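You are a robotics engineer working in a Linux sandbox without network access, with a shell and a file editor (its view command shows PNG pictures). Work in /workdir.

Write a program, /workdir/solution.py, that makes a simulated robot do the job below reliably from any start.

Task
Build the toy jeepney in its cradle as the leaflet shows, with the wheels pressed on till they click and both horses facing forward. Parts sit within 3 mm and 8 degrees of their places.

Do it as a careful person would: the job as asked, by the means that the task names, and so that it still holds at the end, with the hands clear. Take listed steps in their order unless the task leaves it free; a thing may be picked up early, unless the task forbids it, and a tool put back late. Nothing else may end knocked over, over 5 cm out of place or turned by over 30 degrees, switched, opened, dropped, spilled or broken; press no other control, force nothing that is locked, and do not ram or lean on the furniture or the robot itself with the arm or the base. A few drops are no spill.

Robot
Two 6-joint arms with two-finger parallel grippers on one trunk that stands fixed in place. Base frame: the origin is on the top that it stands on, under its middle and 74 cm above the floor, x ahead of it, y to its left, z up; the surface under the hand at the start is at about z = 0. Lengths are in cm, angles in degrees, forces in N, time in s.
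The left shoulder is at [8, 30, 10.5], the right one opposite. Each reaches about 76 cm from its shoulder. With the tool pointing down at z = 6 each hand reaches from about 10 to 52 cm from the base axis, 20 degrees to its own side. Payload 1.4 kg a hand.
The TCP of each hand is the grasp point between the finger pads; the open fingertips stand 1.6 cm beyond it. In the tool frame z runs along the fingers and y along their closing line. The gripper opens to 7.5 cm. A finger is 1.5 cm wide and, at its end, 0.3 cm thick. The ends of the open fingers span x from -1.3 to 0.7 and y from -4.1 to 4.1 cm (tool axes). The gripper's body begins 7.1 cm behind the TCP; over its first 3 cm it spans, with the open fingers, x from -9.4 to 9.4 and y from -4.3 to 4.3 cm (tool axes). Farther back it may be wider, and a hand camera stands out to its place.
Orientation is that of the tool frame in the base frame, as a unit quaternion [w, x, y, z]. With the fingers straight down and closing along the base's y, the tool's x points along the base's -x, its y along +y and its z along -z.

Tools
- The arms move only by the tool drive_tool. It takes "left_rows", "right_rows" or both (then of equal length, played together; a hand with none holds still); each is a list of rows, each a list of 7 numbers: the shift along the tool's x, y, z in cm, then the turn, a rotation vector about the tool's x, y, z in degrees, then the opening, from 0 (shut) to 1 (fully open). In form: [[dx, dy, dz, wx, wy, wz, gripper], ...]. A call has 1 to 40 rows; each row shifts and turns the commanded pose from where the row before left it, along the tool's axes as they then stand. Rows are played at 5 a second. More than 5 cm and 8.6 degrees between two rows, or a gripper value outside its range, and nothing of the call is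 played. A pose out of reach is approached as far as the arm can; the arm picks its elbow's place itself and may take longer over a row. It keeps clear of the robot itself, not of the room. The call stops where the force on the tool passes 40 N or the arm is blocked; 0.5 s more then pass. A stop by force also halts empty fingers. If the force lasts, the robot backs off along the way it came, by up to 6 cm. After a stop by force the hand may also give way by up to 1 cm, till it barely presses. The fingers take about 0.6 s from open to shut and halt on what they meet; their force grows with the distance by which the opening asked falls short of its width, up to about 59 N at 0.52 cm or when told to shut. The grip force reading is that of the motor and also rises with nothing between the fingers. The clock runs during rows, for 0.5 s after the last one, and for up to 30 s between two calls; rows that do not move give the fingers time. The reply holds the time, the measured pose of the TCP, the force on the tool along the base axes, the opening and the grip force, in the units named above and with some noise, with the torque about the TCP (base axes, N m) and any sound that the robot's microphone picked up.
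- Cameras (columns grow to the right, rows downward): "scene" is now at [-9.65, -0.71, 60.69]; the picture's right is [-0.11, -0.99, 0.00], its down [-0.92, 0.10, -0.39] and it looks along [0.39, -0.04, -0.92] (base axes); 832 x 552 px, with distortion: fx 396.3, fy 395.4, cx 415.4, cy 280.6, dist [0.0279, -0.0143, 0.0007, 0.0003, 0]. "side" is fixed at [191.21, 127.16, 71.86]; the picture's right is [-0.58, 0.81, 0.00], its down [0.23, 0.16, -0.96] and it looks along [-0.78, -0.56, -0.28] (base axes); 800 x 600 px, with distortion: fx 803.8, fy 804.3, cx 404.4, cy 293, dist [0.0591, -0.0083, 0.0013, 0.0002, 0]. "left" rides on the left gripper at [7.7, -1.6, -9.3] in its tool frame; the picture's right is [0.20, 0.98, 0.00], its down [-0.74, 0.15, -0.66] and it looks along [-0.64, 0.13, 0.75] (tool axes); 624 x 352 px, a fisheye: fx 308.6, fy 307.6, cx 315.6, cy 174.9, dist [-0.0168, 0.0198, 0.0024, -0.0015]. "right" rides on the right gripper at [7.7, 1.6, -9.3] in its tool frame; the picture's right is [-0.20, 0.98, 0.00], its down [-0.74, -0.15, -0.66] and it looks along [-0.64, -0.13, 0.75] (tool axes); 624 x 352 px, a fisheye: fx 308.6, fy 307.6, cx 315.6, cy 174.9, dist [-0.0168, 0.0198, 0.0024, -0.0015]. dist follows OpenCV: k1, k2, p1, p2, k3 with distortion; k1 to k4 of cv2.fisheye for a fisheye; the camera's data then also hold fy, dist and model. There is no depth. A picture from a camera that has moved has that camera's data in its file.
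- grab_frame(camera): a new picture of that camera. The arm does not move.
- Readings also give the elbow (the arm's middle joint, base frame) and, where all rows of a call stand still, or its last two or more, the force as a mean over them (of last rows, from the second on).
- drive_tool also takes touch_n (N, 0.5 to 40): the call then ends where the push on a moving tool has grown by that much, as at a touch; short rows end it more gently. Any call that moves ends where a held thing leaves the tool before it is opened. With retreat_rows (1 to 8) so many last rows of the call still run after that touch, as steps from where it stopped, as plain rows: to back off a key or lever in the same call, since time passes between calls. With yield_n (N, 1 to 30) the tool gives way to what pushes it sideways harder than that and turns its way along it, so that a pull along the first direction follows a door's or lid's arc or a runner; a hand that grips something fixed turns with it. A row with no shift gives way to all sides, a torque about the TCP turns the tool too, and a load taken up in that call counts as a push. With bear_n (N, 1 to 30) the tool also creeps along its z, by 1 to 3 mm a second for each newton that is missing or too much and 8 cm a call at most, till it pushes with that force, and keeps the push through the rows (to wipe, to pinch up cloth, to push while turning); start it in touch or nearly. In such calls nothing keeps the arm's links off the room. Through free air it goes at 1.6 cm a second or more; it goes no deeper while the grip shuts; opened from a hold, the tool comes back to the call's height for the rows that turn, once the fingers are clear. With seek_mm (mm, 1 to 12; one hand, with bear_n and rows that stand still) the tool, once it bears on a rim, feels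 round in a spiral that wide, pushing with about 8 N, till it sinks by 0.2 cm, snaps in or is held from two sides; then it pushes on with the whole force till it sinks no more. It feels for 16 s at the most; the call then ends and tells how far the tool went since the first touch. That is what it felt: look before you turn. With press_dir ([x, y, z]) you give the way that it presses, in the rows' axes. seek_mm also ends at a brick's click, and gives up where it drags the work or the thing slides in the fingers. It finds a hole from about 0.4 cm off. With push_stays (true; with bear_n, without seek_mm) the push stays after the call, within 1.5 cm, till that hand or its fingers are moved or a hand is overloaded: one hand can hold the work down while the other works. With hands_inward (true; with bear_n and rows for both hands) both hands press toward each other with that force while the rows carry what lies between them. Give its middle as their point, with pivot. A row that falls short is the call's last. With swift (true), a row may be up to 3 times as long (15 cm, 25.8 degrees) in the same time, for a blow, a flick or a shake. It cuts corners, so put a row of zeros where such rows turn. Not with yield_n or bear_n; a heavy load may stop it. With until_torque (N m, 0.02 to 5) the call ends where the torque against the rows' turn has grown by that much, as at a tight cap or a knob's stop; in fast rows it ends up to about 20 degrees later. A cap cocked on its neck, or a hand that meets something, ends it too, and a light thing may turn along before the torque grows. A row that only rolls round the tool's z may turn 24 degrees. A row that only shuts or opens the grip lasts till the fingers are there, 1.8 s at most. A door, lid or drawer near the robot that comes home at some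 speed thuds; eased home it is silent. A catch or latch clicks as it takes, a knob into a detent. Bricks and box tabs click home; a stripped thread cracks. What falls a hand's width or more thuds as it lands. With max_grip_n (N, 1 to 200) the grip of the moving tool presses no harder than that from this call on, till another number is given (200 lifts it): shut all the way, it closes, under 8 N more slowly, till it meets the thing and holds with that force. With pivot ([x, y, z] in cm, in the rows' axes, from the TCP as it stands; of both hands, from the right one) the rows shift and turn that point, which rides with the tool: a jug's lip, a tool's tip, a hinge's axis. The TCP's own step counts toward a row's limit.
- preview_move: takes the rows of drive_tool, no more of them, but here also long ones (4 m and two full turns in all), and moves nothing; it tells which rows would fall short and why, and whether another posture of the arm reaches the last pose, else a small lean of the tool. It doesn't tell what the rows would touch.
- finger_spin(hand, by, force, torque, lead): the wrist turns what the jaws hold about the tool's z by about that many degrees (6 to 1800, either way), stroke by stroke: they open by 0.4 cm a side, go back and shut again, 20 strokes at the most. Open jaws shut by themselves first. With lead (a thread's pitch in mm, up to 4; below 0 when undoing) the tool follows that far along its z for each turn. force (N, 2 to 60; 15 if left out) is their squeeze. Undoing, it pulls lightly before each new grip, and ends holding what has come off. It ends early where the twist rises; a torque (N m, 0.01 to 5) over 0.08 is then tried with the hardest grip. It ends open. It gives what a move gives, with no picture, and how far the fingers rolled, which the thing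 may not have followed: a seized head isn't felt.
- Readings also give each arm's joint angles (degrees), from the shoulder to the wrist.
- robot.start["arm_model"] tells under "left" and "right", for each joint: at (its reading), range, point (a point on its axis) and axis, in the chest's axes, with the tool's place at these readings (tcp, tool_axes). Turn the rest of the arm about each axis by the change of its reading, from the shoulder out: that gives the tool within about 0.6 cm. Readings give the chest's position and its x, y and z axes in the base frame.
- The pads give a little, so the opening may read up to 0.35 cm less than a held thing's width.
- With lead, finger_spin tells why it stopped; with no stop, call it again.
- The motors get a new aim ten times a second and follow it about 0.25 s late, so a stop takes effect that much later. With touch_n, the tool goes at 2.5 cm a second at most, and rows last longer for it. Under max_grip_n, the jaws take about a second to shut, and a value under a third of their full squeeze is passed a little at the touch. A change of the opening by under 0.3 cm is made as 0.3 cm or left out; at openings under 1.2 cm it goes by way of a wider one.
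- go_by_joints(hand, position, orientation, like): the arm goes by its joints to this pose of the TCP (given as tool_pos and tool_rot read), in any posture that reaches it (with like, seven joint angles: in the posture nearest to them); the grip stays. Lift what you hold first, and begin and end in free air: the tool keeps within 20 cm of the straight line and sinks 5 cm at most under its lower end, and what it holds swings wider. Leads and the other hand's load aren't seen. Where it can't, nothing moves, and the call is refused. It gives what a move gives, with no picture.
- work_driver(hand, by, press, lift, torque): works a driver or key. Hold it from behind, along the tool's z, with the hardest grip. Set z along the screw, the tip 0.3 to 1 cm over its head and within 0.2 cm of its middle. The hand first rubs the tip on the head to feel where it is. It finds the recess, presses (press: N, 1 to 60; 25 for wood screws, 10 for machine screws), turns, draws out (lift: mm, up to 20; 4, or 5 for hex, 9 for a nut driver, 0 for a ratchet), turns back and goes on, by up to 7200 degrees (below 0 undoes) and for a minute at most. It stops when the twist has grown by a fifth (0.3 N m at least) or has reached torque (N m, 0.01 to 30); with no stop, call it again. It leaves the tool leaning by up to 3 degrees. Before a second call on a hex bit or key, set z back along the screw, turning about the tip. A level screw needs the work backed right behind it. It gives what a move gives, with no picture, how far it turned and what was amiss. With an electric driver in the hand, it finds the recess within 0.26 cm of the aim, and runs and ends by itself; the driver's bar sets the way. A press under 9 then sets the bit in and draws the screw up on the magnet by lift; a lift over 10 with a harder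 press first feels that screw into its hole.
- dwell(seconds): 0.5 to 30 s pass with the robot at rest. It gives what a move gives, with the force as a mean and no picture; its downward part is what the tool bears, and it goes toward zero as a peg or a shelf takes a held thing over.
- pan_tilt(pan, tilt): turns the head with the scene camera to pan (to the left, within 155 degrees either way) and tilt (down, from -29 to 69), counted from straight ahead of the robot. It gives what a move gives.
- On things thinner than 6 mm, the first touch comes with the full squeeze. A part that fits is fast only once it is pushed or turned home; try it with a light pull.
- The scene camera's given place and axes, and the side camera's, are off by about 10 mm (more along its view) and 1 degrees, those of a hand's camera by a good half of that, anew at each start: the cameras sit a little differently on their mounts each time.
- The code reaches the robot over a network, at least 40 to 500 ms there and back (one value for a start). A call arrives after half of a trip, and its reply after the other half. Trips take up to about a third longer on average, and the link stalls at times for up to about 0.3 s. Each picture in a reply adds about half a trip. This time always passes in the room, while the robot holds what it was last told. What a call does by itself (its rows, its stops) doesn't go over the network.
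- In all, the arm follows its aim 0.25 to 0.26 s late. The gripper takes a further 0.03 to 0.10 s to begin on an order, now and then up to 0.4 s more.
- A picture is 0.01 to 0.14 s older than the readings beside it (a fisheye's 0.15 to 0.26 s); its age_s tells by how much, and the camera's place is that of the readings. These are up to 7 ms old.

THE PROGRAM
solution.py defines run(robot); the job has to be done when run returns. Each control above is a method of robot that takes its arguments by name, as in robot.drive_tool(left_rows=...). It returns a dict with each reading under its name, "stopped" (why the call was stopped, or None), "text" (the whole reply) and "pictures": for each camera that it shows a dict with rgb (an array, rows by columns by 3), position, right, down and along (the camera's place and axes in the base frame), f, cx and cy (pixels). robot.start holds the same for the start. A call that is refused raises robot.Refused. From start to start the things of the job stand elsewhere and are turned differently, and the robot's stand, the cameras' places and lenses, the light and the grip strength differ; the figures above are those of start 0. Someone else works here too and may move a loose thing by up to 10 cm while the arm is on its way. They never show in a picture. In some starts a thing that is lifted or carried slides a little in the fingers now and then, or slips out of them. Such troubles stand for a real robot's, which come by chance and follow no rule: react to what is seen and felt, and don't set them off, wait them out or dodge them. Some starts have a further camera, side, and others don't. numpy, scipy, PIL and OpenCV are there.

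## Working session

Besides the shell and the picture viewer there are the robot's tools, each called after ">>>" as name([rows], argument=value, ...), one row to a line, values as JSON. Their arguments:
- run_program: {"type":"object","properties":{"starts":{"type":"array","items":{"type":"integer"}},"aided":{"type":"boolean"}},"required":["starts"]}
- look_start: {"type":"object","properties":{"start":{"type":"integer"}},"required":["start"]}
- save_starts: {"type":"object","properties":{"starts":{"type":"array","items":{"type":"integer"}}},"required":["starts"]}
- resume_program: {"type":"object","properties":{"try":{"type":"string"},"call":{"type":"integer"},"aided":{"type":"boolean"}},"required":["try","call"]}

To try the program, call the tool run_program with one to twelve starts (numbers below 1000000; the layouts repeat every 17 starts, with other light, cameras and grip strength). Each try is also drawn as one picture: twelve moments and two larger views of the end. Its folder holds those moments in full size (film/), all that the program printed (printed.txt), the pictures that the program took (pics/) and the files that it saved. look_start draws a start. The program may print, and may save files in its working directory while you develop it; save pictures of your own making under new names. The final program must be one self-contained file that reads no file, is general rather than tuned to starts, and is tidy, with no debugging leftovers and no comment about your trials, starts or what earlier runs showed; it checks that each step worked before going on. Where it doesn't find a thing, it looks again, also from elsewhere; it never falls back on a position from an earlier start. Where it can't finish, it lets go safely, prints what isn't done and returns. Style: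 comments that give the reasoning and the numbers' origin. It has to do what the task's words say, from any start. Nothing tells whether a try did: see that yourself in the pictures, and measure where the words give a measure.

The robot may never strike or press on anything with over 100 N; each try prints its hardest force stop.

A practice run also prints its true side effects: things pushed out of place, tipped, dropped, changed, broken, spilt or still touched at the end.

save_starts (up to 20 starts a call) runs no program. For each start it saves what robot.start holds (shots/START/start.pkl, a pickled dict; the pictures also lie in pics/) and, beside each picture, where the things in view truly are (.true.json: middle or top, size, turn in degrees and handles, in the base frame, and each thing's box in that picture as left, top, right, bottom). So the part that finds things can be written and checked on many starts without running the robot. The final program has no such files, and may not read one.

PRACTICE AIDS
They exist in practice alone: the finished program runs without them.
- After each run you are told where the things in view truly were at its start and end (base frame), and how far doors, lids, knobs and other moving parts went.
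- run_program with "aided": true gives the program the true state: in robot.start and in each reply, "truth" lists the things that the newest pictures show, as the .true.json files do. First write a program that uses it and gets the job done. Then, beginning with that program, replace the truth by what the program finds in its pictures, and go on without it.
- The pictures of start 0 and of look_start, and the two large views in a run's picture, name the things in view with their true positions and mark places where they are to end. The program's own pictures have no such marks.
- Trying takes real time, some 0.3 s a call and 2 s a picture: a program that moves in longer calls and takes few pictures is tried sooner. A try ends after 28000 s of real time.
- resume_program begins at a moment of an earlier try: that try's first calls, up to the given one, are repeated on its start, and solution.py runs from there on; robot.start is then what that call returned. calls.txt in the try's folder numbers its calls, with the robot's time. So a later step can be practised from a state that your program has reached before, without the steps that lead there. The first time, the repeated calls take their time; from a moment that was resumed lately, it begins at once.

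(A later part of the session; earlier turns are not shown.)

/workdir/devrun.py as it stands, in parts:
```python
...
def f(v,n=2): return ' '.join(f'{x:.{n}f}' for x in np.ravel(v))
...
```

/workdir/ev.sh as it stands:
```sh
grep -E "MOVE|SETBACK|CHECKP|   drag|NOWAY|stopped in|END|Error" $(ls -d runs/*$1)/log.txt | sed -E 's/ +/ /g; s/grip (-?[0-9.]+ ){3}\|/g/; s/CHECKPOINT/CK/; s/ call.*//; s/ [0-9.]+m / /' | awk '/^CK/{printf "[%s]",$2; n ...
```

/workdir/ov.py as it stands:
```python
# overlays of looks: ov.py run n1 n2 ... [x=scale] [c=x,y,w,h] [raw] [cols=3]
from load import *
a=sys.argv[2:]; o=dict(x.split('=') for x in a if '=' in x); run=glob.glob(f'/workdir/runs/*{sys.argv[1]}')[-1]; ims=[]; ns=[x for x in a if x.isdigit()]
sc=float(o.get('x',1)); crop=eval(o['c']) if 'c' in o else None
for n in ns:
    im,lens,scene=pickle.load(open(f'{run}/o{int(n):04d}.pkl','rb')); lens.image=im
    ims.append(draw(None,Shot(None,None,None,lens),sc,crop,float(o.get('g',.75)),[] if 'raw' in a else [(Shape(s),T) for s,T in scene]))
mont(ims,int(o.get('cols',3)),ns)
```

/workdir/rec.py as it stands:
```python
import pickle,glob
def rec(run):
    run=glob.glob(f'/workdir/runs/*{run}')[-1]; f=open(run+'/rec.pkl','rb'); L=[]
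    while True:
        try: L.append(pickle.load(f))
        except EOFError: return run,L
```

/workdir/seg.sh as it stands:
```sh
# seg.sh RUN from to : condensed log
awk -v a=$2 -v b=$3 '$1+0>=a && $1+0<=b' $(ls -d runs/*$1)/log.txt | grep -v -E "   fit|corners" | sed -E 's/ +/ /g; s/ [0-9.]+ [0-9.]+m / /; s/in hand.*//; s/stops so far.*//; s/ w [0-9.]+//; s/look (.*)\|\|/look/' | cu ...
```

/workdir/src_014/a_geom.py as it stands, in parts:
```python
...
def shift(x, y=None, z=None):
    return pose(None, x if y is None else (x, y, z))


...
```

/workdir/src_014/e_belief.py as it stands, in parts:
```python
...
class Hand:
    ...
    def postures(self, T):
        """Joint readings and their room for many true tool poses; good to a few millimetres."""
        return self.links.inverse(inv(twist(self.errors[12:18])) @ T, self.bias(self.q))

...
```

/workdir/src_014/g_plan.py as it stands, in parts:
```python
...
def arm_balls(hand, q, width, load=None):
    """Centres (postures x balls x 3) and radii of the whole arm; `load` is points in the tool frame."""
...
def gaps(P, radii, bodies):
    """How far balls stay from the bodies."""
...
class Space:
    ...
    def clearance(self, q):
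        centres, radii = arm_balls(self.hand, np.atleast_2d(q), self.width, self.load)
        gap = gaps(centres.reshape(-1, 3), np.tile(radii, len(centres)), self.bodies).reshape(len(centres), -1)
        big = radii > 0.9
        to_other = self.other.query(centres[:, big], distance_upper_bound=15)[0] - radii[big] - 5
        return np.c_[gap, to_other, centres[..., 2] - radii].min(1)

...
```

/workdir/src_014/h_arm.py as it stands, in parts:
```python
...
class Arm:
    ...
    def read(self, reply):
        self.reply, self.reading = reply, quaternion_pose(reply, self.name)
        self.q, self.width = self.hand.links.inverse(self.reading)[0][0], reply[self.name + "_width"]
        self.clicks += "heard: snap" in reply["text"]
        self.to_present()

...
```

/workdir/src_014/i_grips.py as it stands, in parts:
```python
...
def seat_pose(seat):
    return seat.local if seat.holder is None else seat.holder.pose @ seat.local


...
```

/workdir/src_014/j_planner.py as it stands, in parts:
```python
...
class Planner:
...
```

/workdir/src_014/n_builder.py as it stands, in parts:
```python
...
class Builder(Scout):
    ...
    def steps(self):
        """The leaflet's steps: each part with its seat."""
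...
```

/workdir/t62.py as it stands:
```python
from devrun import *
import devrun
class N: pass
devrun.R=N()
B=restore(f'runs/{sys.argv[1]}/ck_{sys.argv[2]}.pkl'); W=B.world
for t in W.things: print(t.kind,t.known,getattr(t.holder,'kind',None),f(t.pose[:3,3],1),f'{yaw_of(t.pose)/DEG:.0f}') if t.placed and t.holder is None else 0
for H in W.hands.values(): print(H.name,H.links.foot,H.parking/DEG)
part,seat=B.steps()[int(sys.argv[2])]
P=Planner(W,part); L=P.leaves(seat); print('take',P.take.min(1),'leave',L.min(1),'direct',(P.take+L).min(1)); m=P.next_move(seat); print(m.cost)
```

```bash
cd /workdir; export OMP_NUM_THREADS=1 OPENBLAS_NUM_THREADS=1; cat > t63.py <<'E'
exec(open('t62.py').read().split('for t in W.things')[0])
part,seat=B.steps()[int(sys.argv[2])]
P=Planner(W,part); S=P.spaces[1]; H=S.hand
X=seat_pose(seat)@P.grips.pose; q,room=H.postures(X)
for k in np.flatnonzero((room>0)&(X[:,2,2]<-.8)):
    out=[]
    for back in (0,4.5):
        qq=H.postures(X[k:k+1]@shift(0,0,-back))[0]
        c,rad=arm_balls(H,qq,4.56); g=[(gaps(c[0],rad,[b]),[n for n,v in list(SHAPES.items())+[('wall',WALL_BEHIND),('pole',POLE)] if v is b[0]]) for b in S.bodies]; gg,n=min(g,key=lambda x:x[0].min())
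        out.append(f'{gg.min():.2f} {n} ball {gg.argmin()}/{len(gg)} {c[0,gg.argmin()]} clr {S.clearance(qq)[0]:.2f}')
    print(f(q[k]/DEG,0),*out)
E
python t63.py 014_start68 10 | head -12;  python t63.py 014_start82 10 | head -12
```

```text
45 25 71 88 10 -93 1.05 [] ball 2/107 [34.43 -1.63 11.95] clr 0.83 4.00 [] ball 0/107 [34.24 -1.46 16.57] clr 4.00
49 25 72 87 1 -88 1.11 [] ball 2/107 [34.51 -1.7  12.03] clr 0.90 4.00 [] ball 0/107 [33.74 -0.98 16.53] clr 4.00
54 27 72 86 -9 -84 1.04 [] ball 0/107 [33.81 -1.05 11.93] clr 0.81 4.00 [] ball 0/107 [33.24 -0.52 16.37] clr 4.00
58 29 73 87 -19 -79 0.98 [] ball 0/107 [33.9  -1.13 11.86] clr 0.73 4.00 [] ball 0/107 [32.77 -0.09 16.09] clr 4.00
44 25 71 88 20 -94 1.01 [] ball 2/107 [32.52  0.16 11.9 ] clr 0.77 4.00 [] ball 0/107 [32.92 -0.22 16.49] clr 4.00
48 25 71 87 11 -89 1.06 [] ball 2/107 [32.6   0.08 11.96] clr 0.82 4.00 [] ball 0/107 [32.42  0.25 16.57] clr 4.00
53 26 71 87 1 -84 1.12 [] ball 2/107 [32.68  0.01 12.03] clr 0.90 4.00 [] ball 0/107 [31.91  0.72 16.53] clr 4.00
57 28 70 88 -9 -80 1.04 [] ball 0/107 [31.98  0.66 11.94] clr 0.81 4.00 [] ball 0/107 [31.41  1.18 16.37] clr 4.00
46 25 71 88 -20 88 1.01 [] ball 5/107 [33.97 -1.2  11.9 ] clr 0.77 4.00 [] ball 0/107 [30.21 -4.44 16.49] clr 4.00
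41 25 71 87 -10 84 1.05 [] ball 5/107 [33.89 -1.12 11.95] clr 0.82 4.00 [] ball 0/107 [30.71 -4.91 16.56] clr 4.00
37 26 71 87 0 79 1.11 [] ball 3/107 [34.58 -1.77 12.03] clr 0.90 4.00 [] ball 0/107 [31.22 -5.39 16.52] clr 4.00
32 28 70 88 10 75 1.03 [] ball 3/107 [34.51 -1.7  11.93] clr 0.81 4.00 [] ball 0/107 [31.72 -5.85 16.36] clr 4.00
38 23 75 84 31 -100 1.02 [] ball 5/107 [29.7  -5.82 11.89] clr 0.73 4.00 [] ball 0/107 [34.13 -3.27 16.31] clr 4.00
42 21 76 81 21 -95 1.05 [] ball 5/107 [29.78 -5.9  11.92] clr 0.77 4.00 [] ball 0/107 [33.66 -2.8  16.51] clr 4.00
47 20 76 80 11 -89 1.09 [] ball 5/107 [29.86 -5.98 11.98] clr 0.82 4.00 [] ball 0/107 [33.17 -2.31 16.59] clr 4.00
52 21 77 79 1 -85 1.15 [] ball 5/107 [29.94 -6.06 12.05] clr 0.90 4.00 [] ball 0/107 [32.68 -1.82 16.55] clr 4.00
57 23 77 80 -9 -80 1.08 [] ball 3/107 [29.26 -5.38 11.96] clr 0.80 4.00 [] ball 0/107 [32.2  -1.34 16.39] clr 4.00
61 25 76 81 -18 -75 1.03 [] ball 3/107 [29.34 -5.46 11.88] clr 0.73 4.00 [] ball 0/107 [31.75 -0.89 16.12] clr 4.00
64 29 76 83 -27 -70 0.99 [] ball 3/107 [29.44 -5.56 11.83] clr 0.68 4.00 [] ball 0/107 [31.34 -0.48 15.73] clr 4.00
41 21 77 81 31 -96 1.03 [] ball 2/107 [31.42 -0.56 11.89] clr 0.73 4.00 [] ball 0/107 [32.36 -1.51 16.31] clr 4.00
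46 20 77 80 21 -90 1.06 [] ball 2/107 [31.51 -0.65 11.92] clr 0.77 4.00 [] ball 0/107 [31.89 -1.03 16.51] clr 4.00
51 21 76 79 11 -86 1.10 [] ball 2/107 [31.59 -0.73 11.98] clr 0.82 4.00 [] ball 0/107 [31.4  -0.55 16.59] clr 4.00
56 22 75 80 1 -81 1.16 [] ball 0/107 [30.91 -0.05 12.05] clr 0.90 4.00 [] ball 0/107 [30.91 -0.05 16.55] clr 4.00
60 24 74 81 -9 -76 1.08 [] ball 0/107 [30.98 -0.12 11.96] clr 0.80 4.00 [] ball 0/107 [30.43  0.43 16.39] clr 4.00
```

View /workdir/runs/014_start68/film.png

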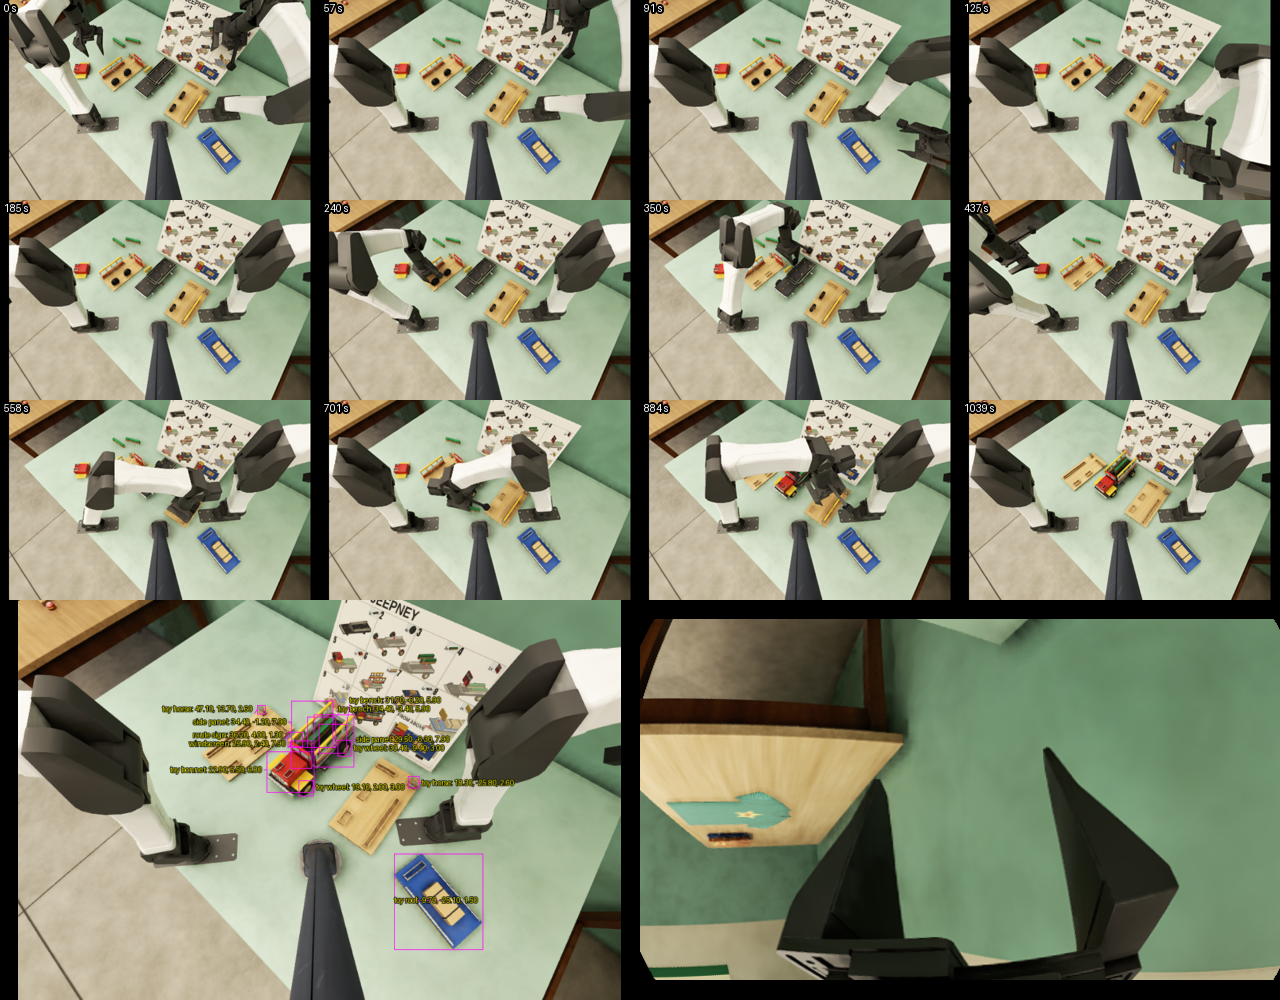

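```bash
cd /workdir; for s in 77 72 84; do echo == $s; bash ev.sh 014_start$s | cut -c1-130 | tail -14; done; bash seg.sh 014_start77 415 462 200 | grep -v " rows "
```

```text
== 77
[7] 223 414.4 drag 7.41 75.14 40.71 4.82 -8.93 1.10 0.00 -0.31 1.15 4.81 -0.75 2.08 -0.82
 236 455.9 MOVE bonnet left cost 5.9 g 0.0 140.0 0.0 skew 0 0 0 to chassis
[8] 258 492.6 MOVE panel left cost 0.5 g 0.0 170.0 0.0 skew 0 0 0 to chassis
[9] 282 533.4 MOVE panel left cost 1.7 g 0.0 160.0 0.0 skew 0 0 0 to chassis
 308 586.8 SETBACK the panel does not sit right
 308 586.8 MOVE panel left cost 0.6 g 0.0 160.0 0.0 skew 0 0 0 to chassis
[10] 329 618.6 MOVE roof right cost 5.5 g 0.0 180.0 0.0 skew 0 0 0 to table
 350 654.0 MOVE roof left cost 0.5 g 0.0 160.0 0.0 skew 0 0 0 to chassis
 355 666.0 SETBACK the roof is not where it was
 359 679.6 MOVE roof left cost 3.5 g 0.0 170.0 0.0 skew 0 0 0 to chassis
[11] 384 726.1 MOVE sign left cost 1.3 g -116.4 116.4 20.5 skew 0 0 0 to roof
[12] 402 758.6 MOVE horse left cost 0.2 g 0.0 170.0 0.0 skew 0 0 0 to bonnet
[13] 424 796.1 MOVE horse left cost 4.9 g 0.0 150.0 0.0 skew 7 0 -4 to bonnet
[14][15][16][17]END real 4246.051848888397 cpu 272.792724574
== 72
[5] 167 302.9 MOVE bench left cost 10.8 g 163.1 0.0 -76.1 skew 0 0 0 to table
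 187 345.7 MOVE bench left cost 1.4 g 179.3 0.0 -15.7 skew 0 0 0 to chassis
[6] 212 381.3 MOVE windscreen left cost 2.6 g -110.4 110.4 29.6 skew 0 0 0 to chassis
[7] 237 416.1 MOVE bonnet left cost 4.9 g 0.0 150.0 0.0 skew 5 0 9 to chassis
[8] 259 450.5 MOVE panel left cost 0.5 g 0.0 160.0 0.0 skew 0 0 0 to chassis
[9] 282 486.2 MOVE panel left cost 2.5 g 0.0 160.0 0.0 skew -8 0 3 to chassis
[10] 303 520.0 MOVE roof left cost 0.5 g 0.0 160.0 0.0 skew 0 0 0 to chassis
[11] 333 560.4 MOVE sign left cost 1.4 g 116.4 -116.4 20.5 skew 0 0 0 to roof
[12] 355 595.1 MOVE horse left cost 0.5 g 0.0 170.0 0.0 skew 0 0 0 to bonnet
[13] 376 625.0 MOVE horse left cost 6.0 g 0.0 140.0 0.0 skew 0 0 0 to bonnet
 381 633.6 SETBACK the left board is not where it was
 386 643.7 MOVE horse left cost 10.0 g 0.0 150.0 0.0 skew 7 0 -4 to bonnet
[14][15] 422 707.1 MOVE sign left cost 2.0 g 116.4 -116.4 20.5 skew 0 0 0 to roof
[16][17]END real 3919.742821931839 cpu 235.930917716
== 84
 396 754.5 SETBACK the roof does not sit right
 396 754.5 MOVE roof left cost 1.8 g 0.0 160.0 0.0 skew 0 0 0 to chassis
 441 832.9 SETBACK the roof does not go into its place
 441 832.9 MOVE roof left cost 5.9 g -0.5 153.3 -0.0 skew -1 153 -0 to chassis
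 492 909.1 SETBACK the roof does not go into its place
 492 909.1 MOVE roof left cost 6.1 g -0.6 147.6 -0.0 skew -1 148 -0 to table
 502 933.7 MOVE roof left cost 6.3 g 0.0 160.0 0.0 skew 0 0 0 to chassis
 535 987.1 SETBACK the roof does not sit right
 535 987.1 MOVE roof left cost 9.9 g 0.0 120.0 0.0 skew 0 0 0 to chassis
 577 1073.0 SETBACK the roof does not go into its place
 577 1073.0 MOVE roof left cost 11.9 g 0.0 119.7 0.0 skew 0 120 0 to chassis
 624 1165.1 SETBACK the roof does not sit right
 624 1165.1 MOVE roof left cost 10.4 g 0.0 160.0 0.0 skew 0 0 0 to chassis
END real 6010.279094457626 cpu 324.546131447
 417 hover -0.05 0.02 1.11 | -0.0 -0.0 0.3 
 418 peck -0.20 -0.13 0.64 | -0.0 0.1 -0.2 aim 0.00 0.00 0.00 
 419 seated -0.19 -0.15 0.55 | -0.0 0.1 -0.2 
 420 peck 0.03 0.03 0.48 | -0.0 0.1 -0.2 aim 0.03 0.00 0.00 
 421 seated 0.02 -0.04 0.08 | -0.0 0.1 -0.4 
 422 seated 0.03 -0.04 0.05 | 0.1 0.0 0.2 
 422 seated 0.03 -0.04 0.05 | 0.1 0.0 0.2 
 424 look true -10.8 -1.6 10.0 yaw 0 err 0.05 0.06 -0.00
 424 LEFT horse 0.06 0.02 0.16 | -0.2 -0.9 0.1
 424 MOVE horse left cost 4.9 grip -0.59 0.00 2.68 | 0.0 150.0 0.0 skew 7 0 -4 to bonnet
 426 look true 5.2 24.3 2.6 yaw 90 err -0.18 0.25 -0.05
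 428 look true 5.2 24.3 2.6 yaw 90 err -0.18 0.26 -0.05
 430 gripped 0.52 of 0.58 off -0.23 -0.13 -0.07 | -0.4 -0.5 -0.2
 433 look true 5.0 24.4 4.5 yaw 91 err -0.19 0.29 -0.08
 435 look true -11.1 1.8 12.7 yaw 0 err 0.04 0.09 -0.02
 437 look true -11.0 1.6 11.1 yaw 0 err 0.05 0.02 -0.09
 440 hover 0.05 -0.11 1.12 | -0.2 -0.3 -0.0 
 441 peck -0.00 -0.02 0.49 | -0.3 -0.2 0.2 aim 0.00 0.00 0.00 
 442 seated 0.04 -0.06 0.13 | -0.0 -0.1 -0.0 
 443 seated 0.07 -0.04 0.11 | -0.1 -0.2 -0.2 
 445 seated 0.04 0.03 0.10 | 0.0 -0.1 0.1 
 447 look true -10.7 1.6 10.0 yaw 0 err 0.00 0.01 -0.02
 447 LEFT horse 0.02 0.02 0.14 | -0.0 0.2 -0.6
 449 look true 3.3 -0.0 11.9 yaw 0 err -0.01 0.03 -0.07
 449 LEFT roof -0.09 0.01 -0.03 | -0.7 0.3 -0.4
 451 look true 3.3 -0.0 11.9 yaw 0 err -0.04 0.05 -0.09
 451 LEFT roof -0.10 0.04 -0.04 | -0.5 -0.2 -0.1
 453 look true -3.9 0.1 12.9 yaw 181 err -0.01 0.12 -0.10
 453 LEFT sign 0.05 0.05 0.03 | 0.0 -0.2 0.8
 455 look true -10.7 1.6 10.0 yaw 0 err 0.08 -3.20 -0.15
 455 LEFT horse 0.06 0.02 0.00 | 0.0 0.0 0.1
 457 look true -10.7 1.6 10.0 yaw 0 err 0.08 -3.20 -0.15
 457 LEFT horse 0.06 0.02 0.00 | 0.0 0.0 0.1
 459 look true -10.7 1.6 10.0 yaw 0 err 0.09 -3.20 -0.15
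 459 LEFT horse 0.06 0.02 0.00 | 0.0 0.0 0.1
 461 look true -10.7 1.6 10.0 yaw 0 err 0.03 -0.04 -0.09
 461 LEFT horse 0.06 -0.02 0.06 | 0.5 0.3 -2.0
```

```bash
cd /workdir; export OMP_NUM_THREADS=1 OPENBLAS_NUM_THREADS=1; awk '$1+0>=433 && $1+0<=462' runs/014_start77/log.txt | grep -E "look|rows" | sed -E 's/ +/ /g; s/\|\|.*//' | cut -c1-220; cat tr.py; python tr.py 014_start77 0.5 horse | tail -8; python ov.py 014_start77 435 437 447 455 457 459 cols=2
```

```text
 433 810.6 67.3m look hand 0.84/0.7/709, horse 0.54/0.9/83, left board 0.66/1.7/673 
 434 815.0 67.6m l rows 15 lag -0.15 -0.24 0.12 | -0.0 -0.3 0.3 F 0 -0 2 w 0.49 
 435 815.0 67.7m look hand 0.55/0.7/639, roof 0.35/1.2/269, windscreen 0.35/0.5/119, sign 0.63/0.9/80, chassis 0.67/0.5/55, wheel 0.84/0.6/29, horse 0.62/0.5/72, bonnet 0.76/0.9/625, left board 0.81/2.1/659, right board 
 436 817.5 67.8m l rows 4 lag -0.24 -0.09 0.22 | 0.1 -0.2 0.1 F 4 2 2 w 0.49 
 437 817.5 67.9m look hand 0.71/0.7/669, roof! 0.27/2.1/203, chassis 0.45/2.2/79, windscreen 0.35/1.2/96, wheel 0.83/1.1/50, sign 0.80/1.1/35, horse 0.65/0.4/65, bonnet 0.77/1.7/829, left board 0.80/1.2/689, right board 
 438 819.8 68.0m l rows 2 lag -0.17 -0.18 0.17 | 0.1 -0.2 -0.0 F -3 -0 -2 w 0.49 
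 439 820.8 68.1m l rows 2 lag -0.10 -0.18 0.08 | -0.0 -0.3 -0.3 F 3 1 1 w 0.49 
 440 821.8 68.2m l rows 2 lag -0.06 -0.08 0.08 | -0.2 0.0 -0.2 F -3 0 -2 w 0.49 
 441 823.9 68.3m l rows 7 lag -0.01 -0.08 0.21 | -0.3 0.2 0.1 F 1 0 2 w 0.49 
 442 825.1 68.5m l rows 3 lag 0.00 -0.04 0.17 | -0.4 0.4 0.1 F 2 1 2 w 0.49 
 443 826.3 68.7m l rows 2 lag 0.14 -0.00 0.28 | -0.5 0.5 0.0 F 1 -0 6 w 0.49 
 444 827.4 68.8m l rows 2 lag 0.14 0.01 0.17 | -0.7 0.4 -0.0 F -4 0 -0 w 0.49 
 445 828.4 69.0m l rows 2 lag 0.11 -0.02 0.06 | -0.6 0.5 0.1 F -1 -0 -0 w 0.49 
 446 830.7 69.1m l rows 8 lag -0.04 -0.17 0.12 | 0.0 0.0 0.2 F -1 -1 -2 w 1.3 heard: thud
 447 830.7 69.2m look hand 0.81/0.6/755, windscreen! 0.32/0.3/147, sign 0.82/1.2/85, wheel 0.83/1.1/40, chassis 0.61/1.0/73, bonnet 0.76/2.9/712, horse 0.56/1.0/58, left board 0.80/1.6/725, right board 0.88/1.0/545 
 448 835.4 69.4m l rows 13 lag -0.05 0.04 0.14 | 0.6 0.4 0.5 F -4 1 -3 w 7.51 
 449 835.4 69.4m look hand 0.77/0.3/877, bonnet 0.74/1.8/235, chassis! 0.26/0.2/77, sign 0.53/2.1/83, roof 0.70/2.6/1237 
 450 842.4 69.7m l rows 25 lag 0.21 -0.17 0.16 | -0.2 0.0 -0.4 F -4 0 -3 w 7.51 
 451 842.4 69.8m look hand 0.77/0.3/916, panel! 0.28/0.8/432, bonnet 0.65/1.1/383, chassis 0.42/0.4/292, wheel 0.58/0.9/120, sign 0.74/0.7/61, roof 0.81/2.1/1941 
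 452 846.3 69.9m l rows 7 lag 0.17 0.05 0.03 | 0.1 0.3 -0.3 F 4 -2 2 w 7.51 
 453 846.3 70.0m look hand 0.82/0.2/902, panel! 0.13/0.4/83, chassis 0.60/0.9/63, roof 0.73/1.9/836, sign 0.68/0.5/123, right board 0.86/2.7/281 
 454 848.4 70.0m l rows 3 lag 0.06 -0.16 0.13 | 0.2 0.3 0.3 F 3 -0 2 w 7.51 
 455 848.4 70.1m look hand 0.83/0.2/928, roof 0.74/1.4/324, sign 0.93/1.1/116, wheel 0.55/1.6/71, chassis 0.43/0.3/62, bonnet 0.73/0.8/579, horse! 0.31/2.1/54, right board 0.89/0.8/178 
 456 852.9 70.2m l rows 14 lag -0.06 -0.29 0.07 | -0.2 0.0 0.4 F -2 0 -2 w 7.51 
 457 852.9 70.3m look hand 0.69/0.3/842, chassis 0.43/0.8/314, wheel 0.58/1.3/166, sign 0.89/2.1/121, windscreen 0.59/1.0/96, bonnet 0.70/0.8/545, horse! 0.12/0.9/54, right board 0.82/0.7/298 
 458 857.6 70.4m l rows 14 lag -0.02 0.01 0.08 | 0.2 0.1 0.3 F 1 0 2 w 7.51 
 459 857.6 70.4m look hand 0.75/0.3/881, chassis 0.64/1.2/203, sign 0.88/1.4/79, windscreen 0.43/1.2/70, bonnet 0.74/0.9/542, horse! 0.27/3.9/54 
 460 859.7 70.5m l rows 2 lag -0.15 0.22 0.14 | -0.1 0.1 0.3 F -3 1 -2 w 7.51 
 461 859.7 70.6m look hand 0.76/0.3/871, chassis 0.52/1.1/214, sign 0.95/1.0/58, wheel! 0.23/0.3/41, bonnet 0.76/0.9/547, horse 0.50/0.9/52, left board 0.82/3.2/293 
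 462 866.5 70.8m l rows 26 lag 0.12 -0.09 -0.17 | 0.0 -0.1 -0.2 F 0 0 -2 w 7.51 
# truth changes over a run: tr.py RUN [min move]
import sys,numpy as np
from rec import rec
run,L=rec(sys.argv[1]); th=float(sys.argv[2]) if len(sys.argv)>2 else .5; flt=sys.argv[3:]
last={}
for n,(k,a,r) in enumerate(L):
    for t in r.get('truth',[]):
        if flt and not any(x in t['name'] for x in flt): continue
        c=np.array(t['centre']); key=t['name']; P=last.setdefault(key,[])
        d=[np.linalg.norm(c-p[0])+abs((t['yaw']-p[1]+180)%360-180)/15 for p in P]
        if not d or min(d)>th: P.append((c,t['yaw'])); print(n,key,c,t['yaw'],t['size'],t['foot_top_z'])
421 toy horse [34.4 26.9 10. ] -45.0 [3.0, 0.8, 3.6] [8.2, 11.8]
431 toy horse [64.  34.1  3. ] 46.0 [3.0, 0.8, 3.6] [1.1, 4.8]
432 toy horse [64.  34.1  4.5] 46.0 [3.0, 0.8, 3.6] [2.6, 6.3]
434 toy horse [36.6 29.5 12.7] -45.0 [3.0, 0.8, 3.6] [10.9, 14.6]
436 toy horse [36.5 29.3 11.1] -45.0 [3.0, 0.8, 3.6] [9.2, 12.9]
441 toy horse [36.6 29.1 10.4] -45.0 [3.0, 0.8, 3.6] [8.6, 12.2]
445 toy horse [30.6 29.9  5. ] 156.0 [3.0, 0.8, 3.6] [2.9, 7.1]
446 toy horse [24.6 32.6  1.2] -24.0 [3.0, 0.8, 3.6] [-0.7, 3.1]
```

View /workdir/v/m.jpg

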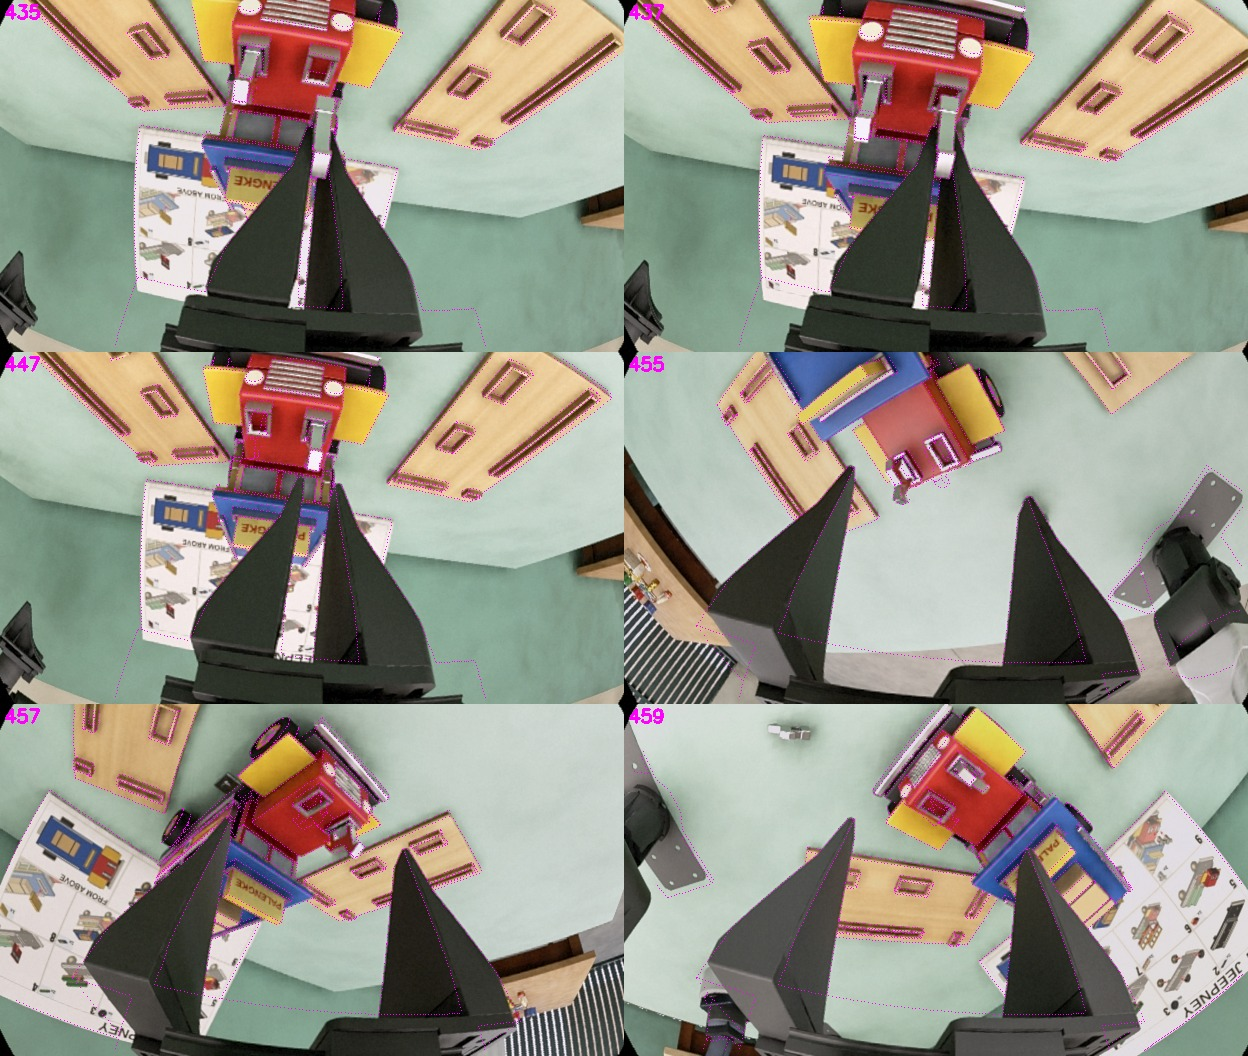

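```bash
cd /workdir; export OMP_NUM_THREADS=1 OPENBLAS_NUM_THREADS=1; python tr.py 014_start72 0.2 panel roof sign | awk '$1>295' | cut -c1-100; bash seg.sh 014_start72 312 335 150 | grep -v "^ [0-9]* l rows [0-9]* lag.* F -\?[0-3] -\?[0-3] -\?[0-3] $"; bash seg.sh 014_start72 413 459 150 | grep -v " rows "
```

```text
296 side panel [49.1 19.8  9.5] -44.0 [15.0, 0.7, 6.2] [6.1, 13.0]
298 side panel [48.7 19.8  8.8] -44.0 [15.0, 0.7, 6.2] [5.5, 12.0]
299 side panel [48.7 19.8  8.6] -44.0 [15.0, 0.7, 6.2] [5.5, 11.8]
300 side panel [48.7 20.   8.2] -45.0 [15.0, 0.7, 6.2] [4.8, 11.6]
302 side panel [48.7 20.   7.9] -44.0 [15.0, 0.7, 6.2] [4.8, 11.0]
313 toy roof [16.3 -8.5  2.8] -51.0 [18.0, 8.7, 2.9] [1.3, 4.2]
315 toy roof [45.1 18.3 14.4] -45.0 [18.0, 8.7, 2.9] [12.9, 16.0]
317 toy roof [45.8 18.  12.8] -45.0 [18.0, 8.7, 2.9] [11.2, 14.3]
321 toy roof [45.7 18.  13. ] -45.0 [18.0, 8.7, 2.9] [11.6, 14.5]
322 toy roof [45.5 18.  12.3] -45.0 [18.0, 8.7, 2.9] [10.8, 13.8]
323 toy roof [45.5 18.  12. ] -45.0 [18.0, 8.7, 2.9] [10.6, 13.5]
325 toy roof [45.7 18.1 12. ] -45.0 [18.0, 8.7, 2.9] [10.5, 13.5]
342 route sign [27.7 -5.   1.4] -60.0 [0.7, 5.2, 2.6] [0.1, 2.7]
343 route sign [27.7 -5.   2.6] -60.0 [0.7, 5.2, 2.6] [1.3, 3.9]
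345 route sign [40.4 23.1 15.8] -45.0 [0.7, 5.2, 2.6] [14.5, 17.1]
347 route sign [40.5 23.  13.9] -45.0 [0.7, 5.2, 2.6] [12.6, 15.3]
349 route sign [40.7 23.  14.1] -45.0 [0.7, 5.2, 2.6] [12.7, 15.4]
350 route sign [40.6 23.  13.3] -45.0 [0.7, 5.2, 2.6] [11.9, 14.6]
351 route sign [40.7 23.1 13. ] -45.0 [0.7, 5.2, 2.6] [11.7, 14.3]
430 route sign [40.8 23.  14.3] -45.0 [0.7, 5.2, 2.6] [13.0, 15.6]
432 route sign [40.6 22.9 15.6] -45.0 [0.7, 5.2, 2.6] [14.2, 16.9]
436 route sign [40.7 23.1 13.8] -45.0 [0.7, 5.2, 2.6] [12.4, 15.2]
439 side panel [48.8 20.1  7.9] -45.0 [15.0, 0.7, 6.2] [4.8, 11.0]
439 toy roof [45.9 18.1 11.9] -45.0 [18.0, 8.7, 2.9] [10.5, 13.4]
439 route sign [40.7 23.3 13.5] -45.0 [0.7, 5.2, 2.6] [12.2, 14.8]
441 toy roof [46.  18.3 11.9] -45.0 [18.0, 8.7, 2.9] [10.5, 13.4]
442 route sign [40.8 23.1 13.5] -45.0 [0.7, 5.2, 2.6] [12.1, 14.8]
443 side panel [44.  15.2  7.9] -45.0 [15.0, 0.7, 6.2] [4.8, 11.0]
443 toy roof [46.3 18.5 11.9] -45.0 [18.0, 8.7, 2.9] [10.5, 13.4]
444 side panel [49.  20.3  7.9] -45.0 [15.0, 0.7, 6.2] [4.8, 11.0]
444 toy roof [46.4 18.7 11.9] -45.0 [18.0, 8.7, 2.9] [10.5, 13.4]
444 route sign [40.9 23.2 13.5] -44.0 [0.7, 5.2, 2.6] [12.2, 14.8]
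445 route sign [40.9 22.8 14. ] -44.0 [0.7, 5.2, 2.6] [12.6, 15.4]
447 route sign [41.3 23.2 13.5] -44.0 [0.7, 5.2, 2.6] [12.2, 14.8]
449 route sign [41.3 23.6 13.5] -44.0 [0.7, 5.2, 2.6] [12.1, 14.8]
450 route sign [41.3 23.5 13. ] -44.0 [0.7, 5.2, 2.6] [11.7, 14.4]
451 toy roof [46.5 18.8 11.9] -44.0 [18.0, 8.7, 2.9] [10.5, 13.4]
451 route sign [41.4 23.7 12.9] -44.0 [0.7, 5.2, 2.6] [11.6, 14.2]
 312 l rows 2 lag -0.30 0.28 0.18 | -0.2 -0.1 0.0 F 0 -4 4 
 312 gripped 3.93 of 3.86 off -0.04 -0.05 0.01 | 0.0 -0.0 0.1
 313 l rows 5 lag -0.37 0.38 0.04 | -0.1 -0.1 -0.1 F 0 4 -2 
 314 look true 0.7 -39.5 2.8 yaw -7 err 0.26 -0.04 -0.11
 316 look true 2.8 -0.2 14.4 yaw -1 err -0.07 -0.07 0.02
 317 l rows 4 lag -0.44 0.23 -0.08 | -0.2 -0.6 -0.1 F 6 -2 2 
 318 look true 3.5 0.1 12.8 yaw -1 err -0.11 -0.02 -0.03
 319 l rows 2 lag -0.36 0.24 -0.22 | -0.4 -0.6 -0.2 F 6 -2 1 
 321 l rows 2 lag -0.21 0.20 -0.23 | -0.5 -0.4 -0.4 F 5 -3 1 
 321 hover 0.06 -0.01 1.18 | 0.1 -0.1 -0.2 
 322 l rows 7 lag -0.27 0.38 -0.12 | -0.5 -0.7 -0.6 F 5 -2 2 
 322 peck -0.10 -0.17 0.44 | 0.0 0.2 -0.2 aim 0.00 0.00 0.00 
 323 l rows 3 lag -0.33 0.41 -0.03 | -0.5 -0.7 -0.6 F 4 -0 1 
 323 seated -0.09 -0.03 0.18 | 0.0 -0.0 0.0 
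 324 l rows 3 lag -0.41 0.39 0.11 | -0.2 -0.5 -0.5 F 5 -2 4 
 324 seated -0.11 0.04 0.05 | 0.2 -0.2 0.2 
 328 l rows 2 lag -0.17 0.17 -0.11 | -0.0 -0.3 -0.4 F 6 -2 2 
 329 l rows 2 lag -0.12 0.13 -0.18 | -0.1 -0.2 -0.2 F 7 -1 2 
 329 seated 0.07 0.04 0.10 | -0.1 -0.1 0.1 
 331 look true 3.5 0.0 11.9 yaw -1 err -0.14 -0.01 0.05
 331 LEFT roof -0.00 0.00 0.10 | 0.1 0.2 -0.3
 332 l rows 13 lag -0.24 -0.40 0.16 | 0.4 -0.7 -0.4 F 4 -1 2 
 333 look true 3.5 0.0 11.9 yaw -1 err -0.13 -0.02 0.02
 333 LEFT roof 0.01 -0.00 0.07 | 0.1 -0.0 0.0
 333 MOVE sign left cost 1.4 grip 0.00 0.21 2.58 | 116.4 -116.4 20.5 skew 0 0 0 to roof
 334 l rows 27 lag 0.37 0.39 0.25 | 0.2 0.7 0.2 F -1 6 -1 
 335 look true 6.3 -29.0 1.3 yaw -15 err 0.34 0.01 -0.01
 414 look true 3.4 0.1 11.9 yaw 0 err -0.01 -0.15 -0.10
 414 LEFT roof 0.06 -0.00 -0.06 | 0.2 0.1 -0.5
 416 look true 3.4 0.1 11.9 yaw 0 err -0.02 -0.12 -0.08
 416 LEFT roof 0.06 0.02 -0.04 | -0.0 -0.2 -0.3
 418 look true -3.7 0.1 12.9 yaw 0 err -0.13 0.09 -0.08
 418 LEFT sign -0.01 0.04 0.05 | -0.5 -0.1 -180.0
 420 look true -3.7 0.1 12.9 yaw 0 err -0.03 -0.11 -0.12
 420 LEFT sign -0.01 0.04 0.03 | -0.2 -0.3 179.9
 422 look true -3.7 0.1 12.9 yaw 0 err -0.12 -0.04 0.02
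 422 LEFT sign -0.03 0.04 0.03 | -0.6 0.5 -179.9
 422 MOVE sign left cost 2.0 grip 0.00 0.21 2.58 | 116.4 -116.4 20.5 skew 0 0 0 to roof
 424 look true -3.7 0.1 12.9 yaw 0 err -0.10 -0.02 0.08
 426 look true -3.7 0.1 12.9 yaw 0 err -0.09 -0.02 0.09
 429 gripped 0.62 of 0.66 off 0.03 0.10 0.02 | -0.1 0.4 0.0
 431 look true -3.5 0.1 14.3 yaw 0 err -0.16 0.01 0.08
 433 look true -3.6 -0.1 15.6 yaw 0 err -0.18 -0.01 -0.02
 435 look true -3.7 0.1 14.1 yaw 0 err -0.10 -0.01 0.00
 438 hover 0.01 -0.02 1.13 | -0.0 -0.1 -0.0 
 439 peck 0.13 -0.14 0.60 | -0.6 -0.2 0.0 aim 0.00 0.00 0.00 
 440 seated 0.12 -0.13 0.53 | -1.0 -0.3 0.1 
 441 peck 0.04 0.06 0.54 | -0.2 -0.2 -0.0 aim -0.03 0.04 0.00 
 442 seated 0.06 -0.15 0.49 | -0.6 0.1 0.2 
 443 peck 0.02 -0.01 0.56 | 0.1 0.1 0.1 aim -0.09 -0.00 0.00 
 444 seated -0.03 -0.20 0.49 | -0.6 -0.0 0.2 
 446 look true -3.4 0.0 14.0 yaw 1 err -0.07 0.05 0.04
 447 peck -0.22 0.24 0.63 | 0.2 0.5 0.1 aim -0.14 0.12 0.00 
 448 seated -0.17 0.16 0.54 | -0.2 0.3 0.1 
 449 peck 0.10 0.02 0.60 | -0.1 -0.2 0.0 aim 0.00 -0.00 -0.00 
 450 seated 0.05 0.11 0.21 | 0.1 -0.3 0.0 
 451 seated 0.09 -0.16 -0.02 | -0.3 0.3 0.2 
 452 seated -0.02 -0.06 0.03 | -0.2 -0.1 -0.0 
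 454 look true -3.6 0.9 12.9 yaw 1 err -0.02 -0.01 0.05
 454 LEFT sign -0.03 0.03 0.09 | -0.2 -0.1 0.8
 456 look true -10.7 -1.7 10.0 yaw 0 err 0.06 0.03 -0.11
 456 LEFT horse 0.14 -0.07 0.10 | 0.6 -0.7 -1.6
 458 look true -10.8 1.6 10.0 yaw 0 err 0.09 -0.02 -0.11
 458 LEFT horse 0.07 -0.01 0.09 | 0.2 0.1 -0.5
```

```bash
cd /workdir; export OMP_NUM_THREADS=1 OPENBLAS_NUM_THREADS=1; python tr.py 014_start84 0.15 windscreen | cut -c1-100 | tail -22;  bash ev.sh 014_start84 | cut -c1-130 | head -32; grep -n "LEFT windscreen" -B22 runs/014_start84/log.txt | sed -E 's/ +/ /g; s/^[0-9]+[-:]//; s/ [0-9.]+ [0-9.]+m / /' | cut -c1-200
```

```text
261 windscreen [40.  16.3 10.6] -45.0 [0.7, 6.1, 6.2] [7.4, 13.7]
263 windscreen [40.2 16.7  9.4] -44.0 [0.7, 6.1, 6.2] [6.1, 12.6]
265 windscreen [40.1 16.6  9.2] -44.0 [0.7, 6.1, 6.2] [5.9, 12.4]
266 windscreen [40.1 16.6  9. ] -44.0 [0.7, 6.1, 6.2] [5.7, 12.2]
268 windscreen [40.2 16.6  8.5] -45.0 [0.7, 6.1, 6.2] [5.2, 11.7]
273 windscreen [40.3 16.7  8.4] -45.0 [0.7, 6.1, 6.2] [5.1, 11.6]
274 windscreen [40.  16.7  8.8] -45.0 [0.7, 6.1, 6.2] [5.5, 12.0]
275 windscreen [40.1 16.5  9.4] -45.0 [0.7, 6.1, 6.2] [6.2, 12.7]
277 windscreen [40.1 16.5  8.6] -45.0 [0.7, 6.1, 6.2] [5.3, 11.8]
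278 windscreen [40.1 16.5  8.4] -45.0 [0.7, 6.1, 6.2] [5.1, 11.7]
279 windscreen [40.2 16.6  8.3] -45.0 [0.7, 6.1, 6.2] [5.0, 11.6]
282 windscreen [40.1 16.5  8.2] -45.0 [0.7, 6.1, 6.2] [4.8, 11.7]
383 windscreen [40.2 16.4  8.3] -45.0 [0.7, 6.1, 6.2] [4.8, 11.7]
387 windscreen [40.2 16.5  8.3] -44.0 [0.7, 6.1, 6.2] [5.0, 11.7]
414 windscreen [39.9 16.7  8.2] -45.0 [0.7, 6.1, 6.2] [4.8, 11.7]
415 windscreen [39.9 16.6  8.2] -46.0 [0.7, 6.1, 6.2] [4.8, 11.7]
424 windscreen [40.  16.6  8.3] -45.0 [0.7, 6.1, 6.2] [4.8, 11.7]
432 windscreen [40.1 16.4  8.2] -46.0 [0.7, 6.1, 6.2] [4.8, 11.7]
452 windscreen [40.3 16.5  8.3] -46.0 [0.7, 6.1, 6.2] [4.9, 11.6]
553 windscreen [40.3 16.3  8.4] -45.0 [0.7, 6.1, 6.2] [5.0, 11.7]
569 windscreen [40.5 16.3  8.4] -46.0 [0.7, 6.1, 6.2] [5.1, 11.7]
587 windscreen [40.3 16.3  8.2] -46.0 [0.7, 6.1, 6.2] [4.8, 11.7]
[0] 27 71.3 MOVE wheel left cost 0.6 g -119.3 119.3 -15.7 skew 0 0 0 to chassis
[1] 51 106.1 MOVE wheel left cost 4.6 g -122.0 122.0 10.7 skew 0 0 0 to chassis
 59 117.6 SETBACK the wheel sits in the fingers otherwise than planned
 59 117.6 MOVE wheel left cost 7.3 g -121.6 122.1 9.5 skew -122 122 10 to left board
 75 166.4 MOVE wheel left cost 4.7 g -119.3 119.3 -15.7 skew 0 0 0 to chassis
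[2] 107 214.8 MOVE wheel left cost 0.5 g -127.3 127.3 0.0 skew 0 0 0 to chassis
[3] 128 250.0 MOVE wheel left cost 1.2 g -127.3 127.3 0.0 skew 0 0 0 to chassis
[4] 150 282.2 MOVE bench left cost 6.1 g -179.3 0.0 15.7 skew -16 0 3 to chassis
[5] 169 314.0 drag 5.50 79.16 28.42 2.59 -6.42 6.31 0.00 -0.90 -2.16 2.60 -1.25 1.71 -0.85
 175 332.5 SETBACK the bench is not where it was
 196 387.3 drag 5.50 79.18 28.52 2.60 -6.43 6.30 0.00 0.90 2.16 2.61 -1.77 -1.30 1.09
 209 425.7 MOVE bench left cost 11.1 g 0.0 130.0 0.0 skew 4 0 3 to table
 230 473.0 MOVE bench left cost 1.7 g 0.0 170.0 0.0 skew 0 0 0 to chassis
[6] 249 502.0 MOVE windscreen left cost 2.3 g -116.4 -116.4 -20.5 skew 0 0 0 to chassis
[7] 283 552.4 MOVE bonnet left cost 8.1 g 0.0 130.0 0.0 skew 0 0 0 to chassis
[8] 308 595.0 MOVE panel left cost 0.5 g 0.0 160.0 0.0 skew 0 0 0 to chassis
[9] 327 625.5 MOVE panel left cost 1.1 g 0.0 160.0 0.0 skew 0 0 0 to chassis
[10] 348 658.4 MOVE roof right cost 5.5 g 0.0 180.0 0.0 skew 0 0 0 to table
 369 698.1 MOVE roof left cost 0.5 g 0.0 160.0 0.0 skew 0 0 0 to chassis
 396 754.5 SETBACK the roof does not sit right
 396 754.5 MOVE roof left cost 1.8 g 0.0 160.0 0.0 skew 0 0 0 to chassis
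 441 832.9 SETBACK the roof does not go into its place
 441 832.9 MOVE roof left cost 5.9 g -0.5 153.3 -0.0 skew -1 153 -0 to chassis
 492 909.1 SETBACK the roof does not go into its place
 492 909.1 MOVE roof left cost 6.1 g -0.6 147.6 -0.0 skew -1 148 -0 to table
 502 933.7 MOVE roof left cost 6.3 g 0.0 160.0 0.0 skew 0 0 0 to chassis
 535 987.1 SETBACK the roof does not sit right
 535 987.1 MOVE roof left cost 9.9 g 0.0 120.0 0.0 skew 0 0 0 to chassis
 577 1073.0 SETBACK the roof does not go into its place
 577 1073.0 MOVE roof left cost 11.9 g 0.0 119.7 0.0 skew 0 120 0 to chassis
 624 1165.1 SETBACK the roof does not sit right
 624 1165.1 MOVE roof left cost 10.4 g 0.0 160.0 0.0 skew 0 0 0 to chassis
 271 l rows 3 lag -0.19 -0.02 0.24 | 0.3 -0.6 0.0 F 0 -2 2 w 0.6 
 271 seated -0.06 0.19 0.41 | 0.6 0.0 -0.1 in hand 0.25 0.06 6.14 | 114.6 115.2 22.4
 272 l rows 3 lag -0.40 -0.04 0.34 | 0.4 -1.6 -0.2 F 2 -3 5 w 0.6 
 272 seated -0.06 0.26 0.29 | 1.0 0.0 -0.2 in hand 0.25 0.06 6.14 | 114.6 115.2 22.4
 273 l rows 3 lag -0.63 -0.09 0.49 | 0.2 -2.2 -0.0 F -4 3 3 w 0.6 
 273 seated -0.06 0.22 0.22 | 0.6 0.1 0.2 in hand 0.25 0.06 6.14 | 114.6 115.2 22.4
 274 l rows 8 lag -0.18 0.12 0.27 | 0.1 -0.2 0.3 F 1 -2 4 w 0.6 
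 274 peck -0.20 0.14 0.72 | 0.6 0.0 0.2 aim -0.07 -0.06 0.00 in hand 0.25 0.06 6.14 | 114.6 115.2 22.4
 275 l rows 3 lag -0.04 -0.04 0.20 | 0.2 -0.0 0.2 F -2 4 -1 w 0.6 
 276 look hand 0.81/0.4/747, chassis 0.66/0.9/915, bench 0.58/0.6/225, bench 0.63/0.5/215, wheel 0.90/0.6/139, wheel 0.95/0.5/101, wheel 0.92/0.5/87, windscreen 0.84/1.1/226, right board 0.89/0.2/367,
 277 l rows 8 lag -0.13 0.01 0.16 | 0.1 0.0 0.4 F 0 0 2 w 0.6 
 277 peck -0.01 -0.02 0.57 | 0.1 0.0 0.2 aim -0.06 -0.10 -0.00 in hand 0.25 0.08 6.14 | 114.5 115.2 22.3
 278 l rows 3 lag -0.15 -0.03 0.25 | 0.1 -0.8 0.3 F 1 -2 4 w 0.6 
 278 seated -0.01 -0.03 0.38 | 0.8 0.0 -0.1 in hand 0.25 0.08 6.14 | 114.5 115.2 22.3
 279 l rows 3 lag -0.39 -0.06 0.32 | 0.1 -1.7 0.2 F 0 -1 3 w 0.6 
 279 seated -0.04 0.17 0.24 | 0.8 0.0 -0.0 in hand 0.25 0.08 6.14 | 114.5 115.2 22.3
 280 l rows 3 lag -0.64 -0.07 0.45 | 0.3 -2.2 0.2 F -3 1 2 w 0.6 
 280 seated -0.05 0.13 0.19 | 0.5 -0.1 -0.1 in hand 0.25 0.08 6.14 | 114.5 115.2 22.3
 281 l rows 3 lag -0.71 -0.07 0.44 | 0.2 -2.2 0.2 F -4 4 3 w 0.6 
 281 seated -0.07 -0.04 0.30 | -0.0 0.1 0.0 in hand 0.25 0.08 6.14 | 114.5 115.2 22.3
 282 l rows 8 lag -0.04 -0.06 0.10 | 0.2 -0.2 -0.2 F -1 2 -3 w 1.38 
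 283 look hand 0.85/0.7/824, chassis 0.58/1.5/815, bench 0.65/1.8/189, bench 0.65/1.7/187, wheel 0.90/1.0/103, wheel 0.94/0.3/100, wheel 0.92/0.9/95, windscreen 0.76/1.1/138, right board 0.86/0.7/483,
 283 LEFT windscreen -0.07 -0.01 -0.10 | 0.3 1.0 -0.4
```

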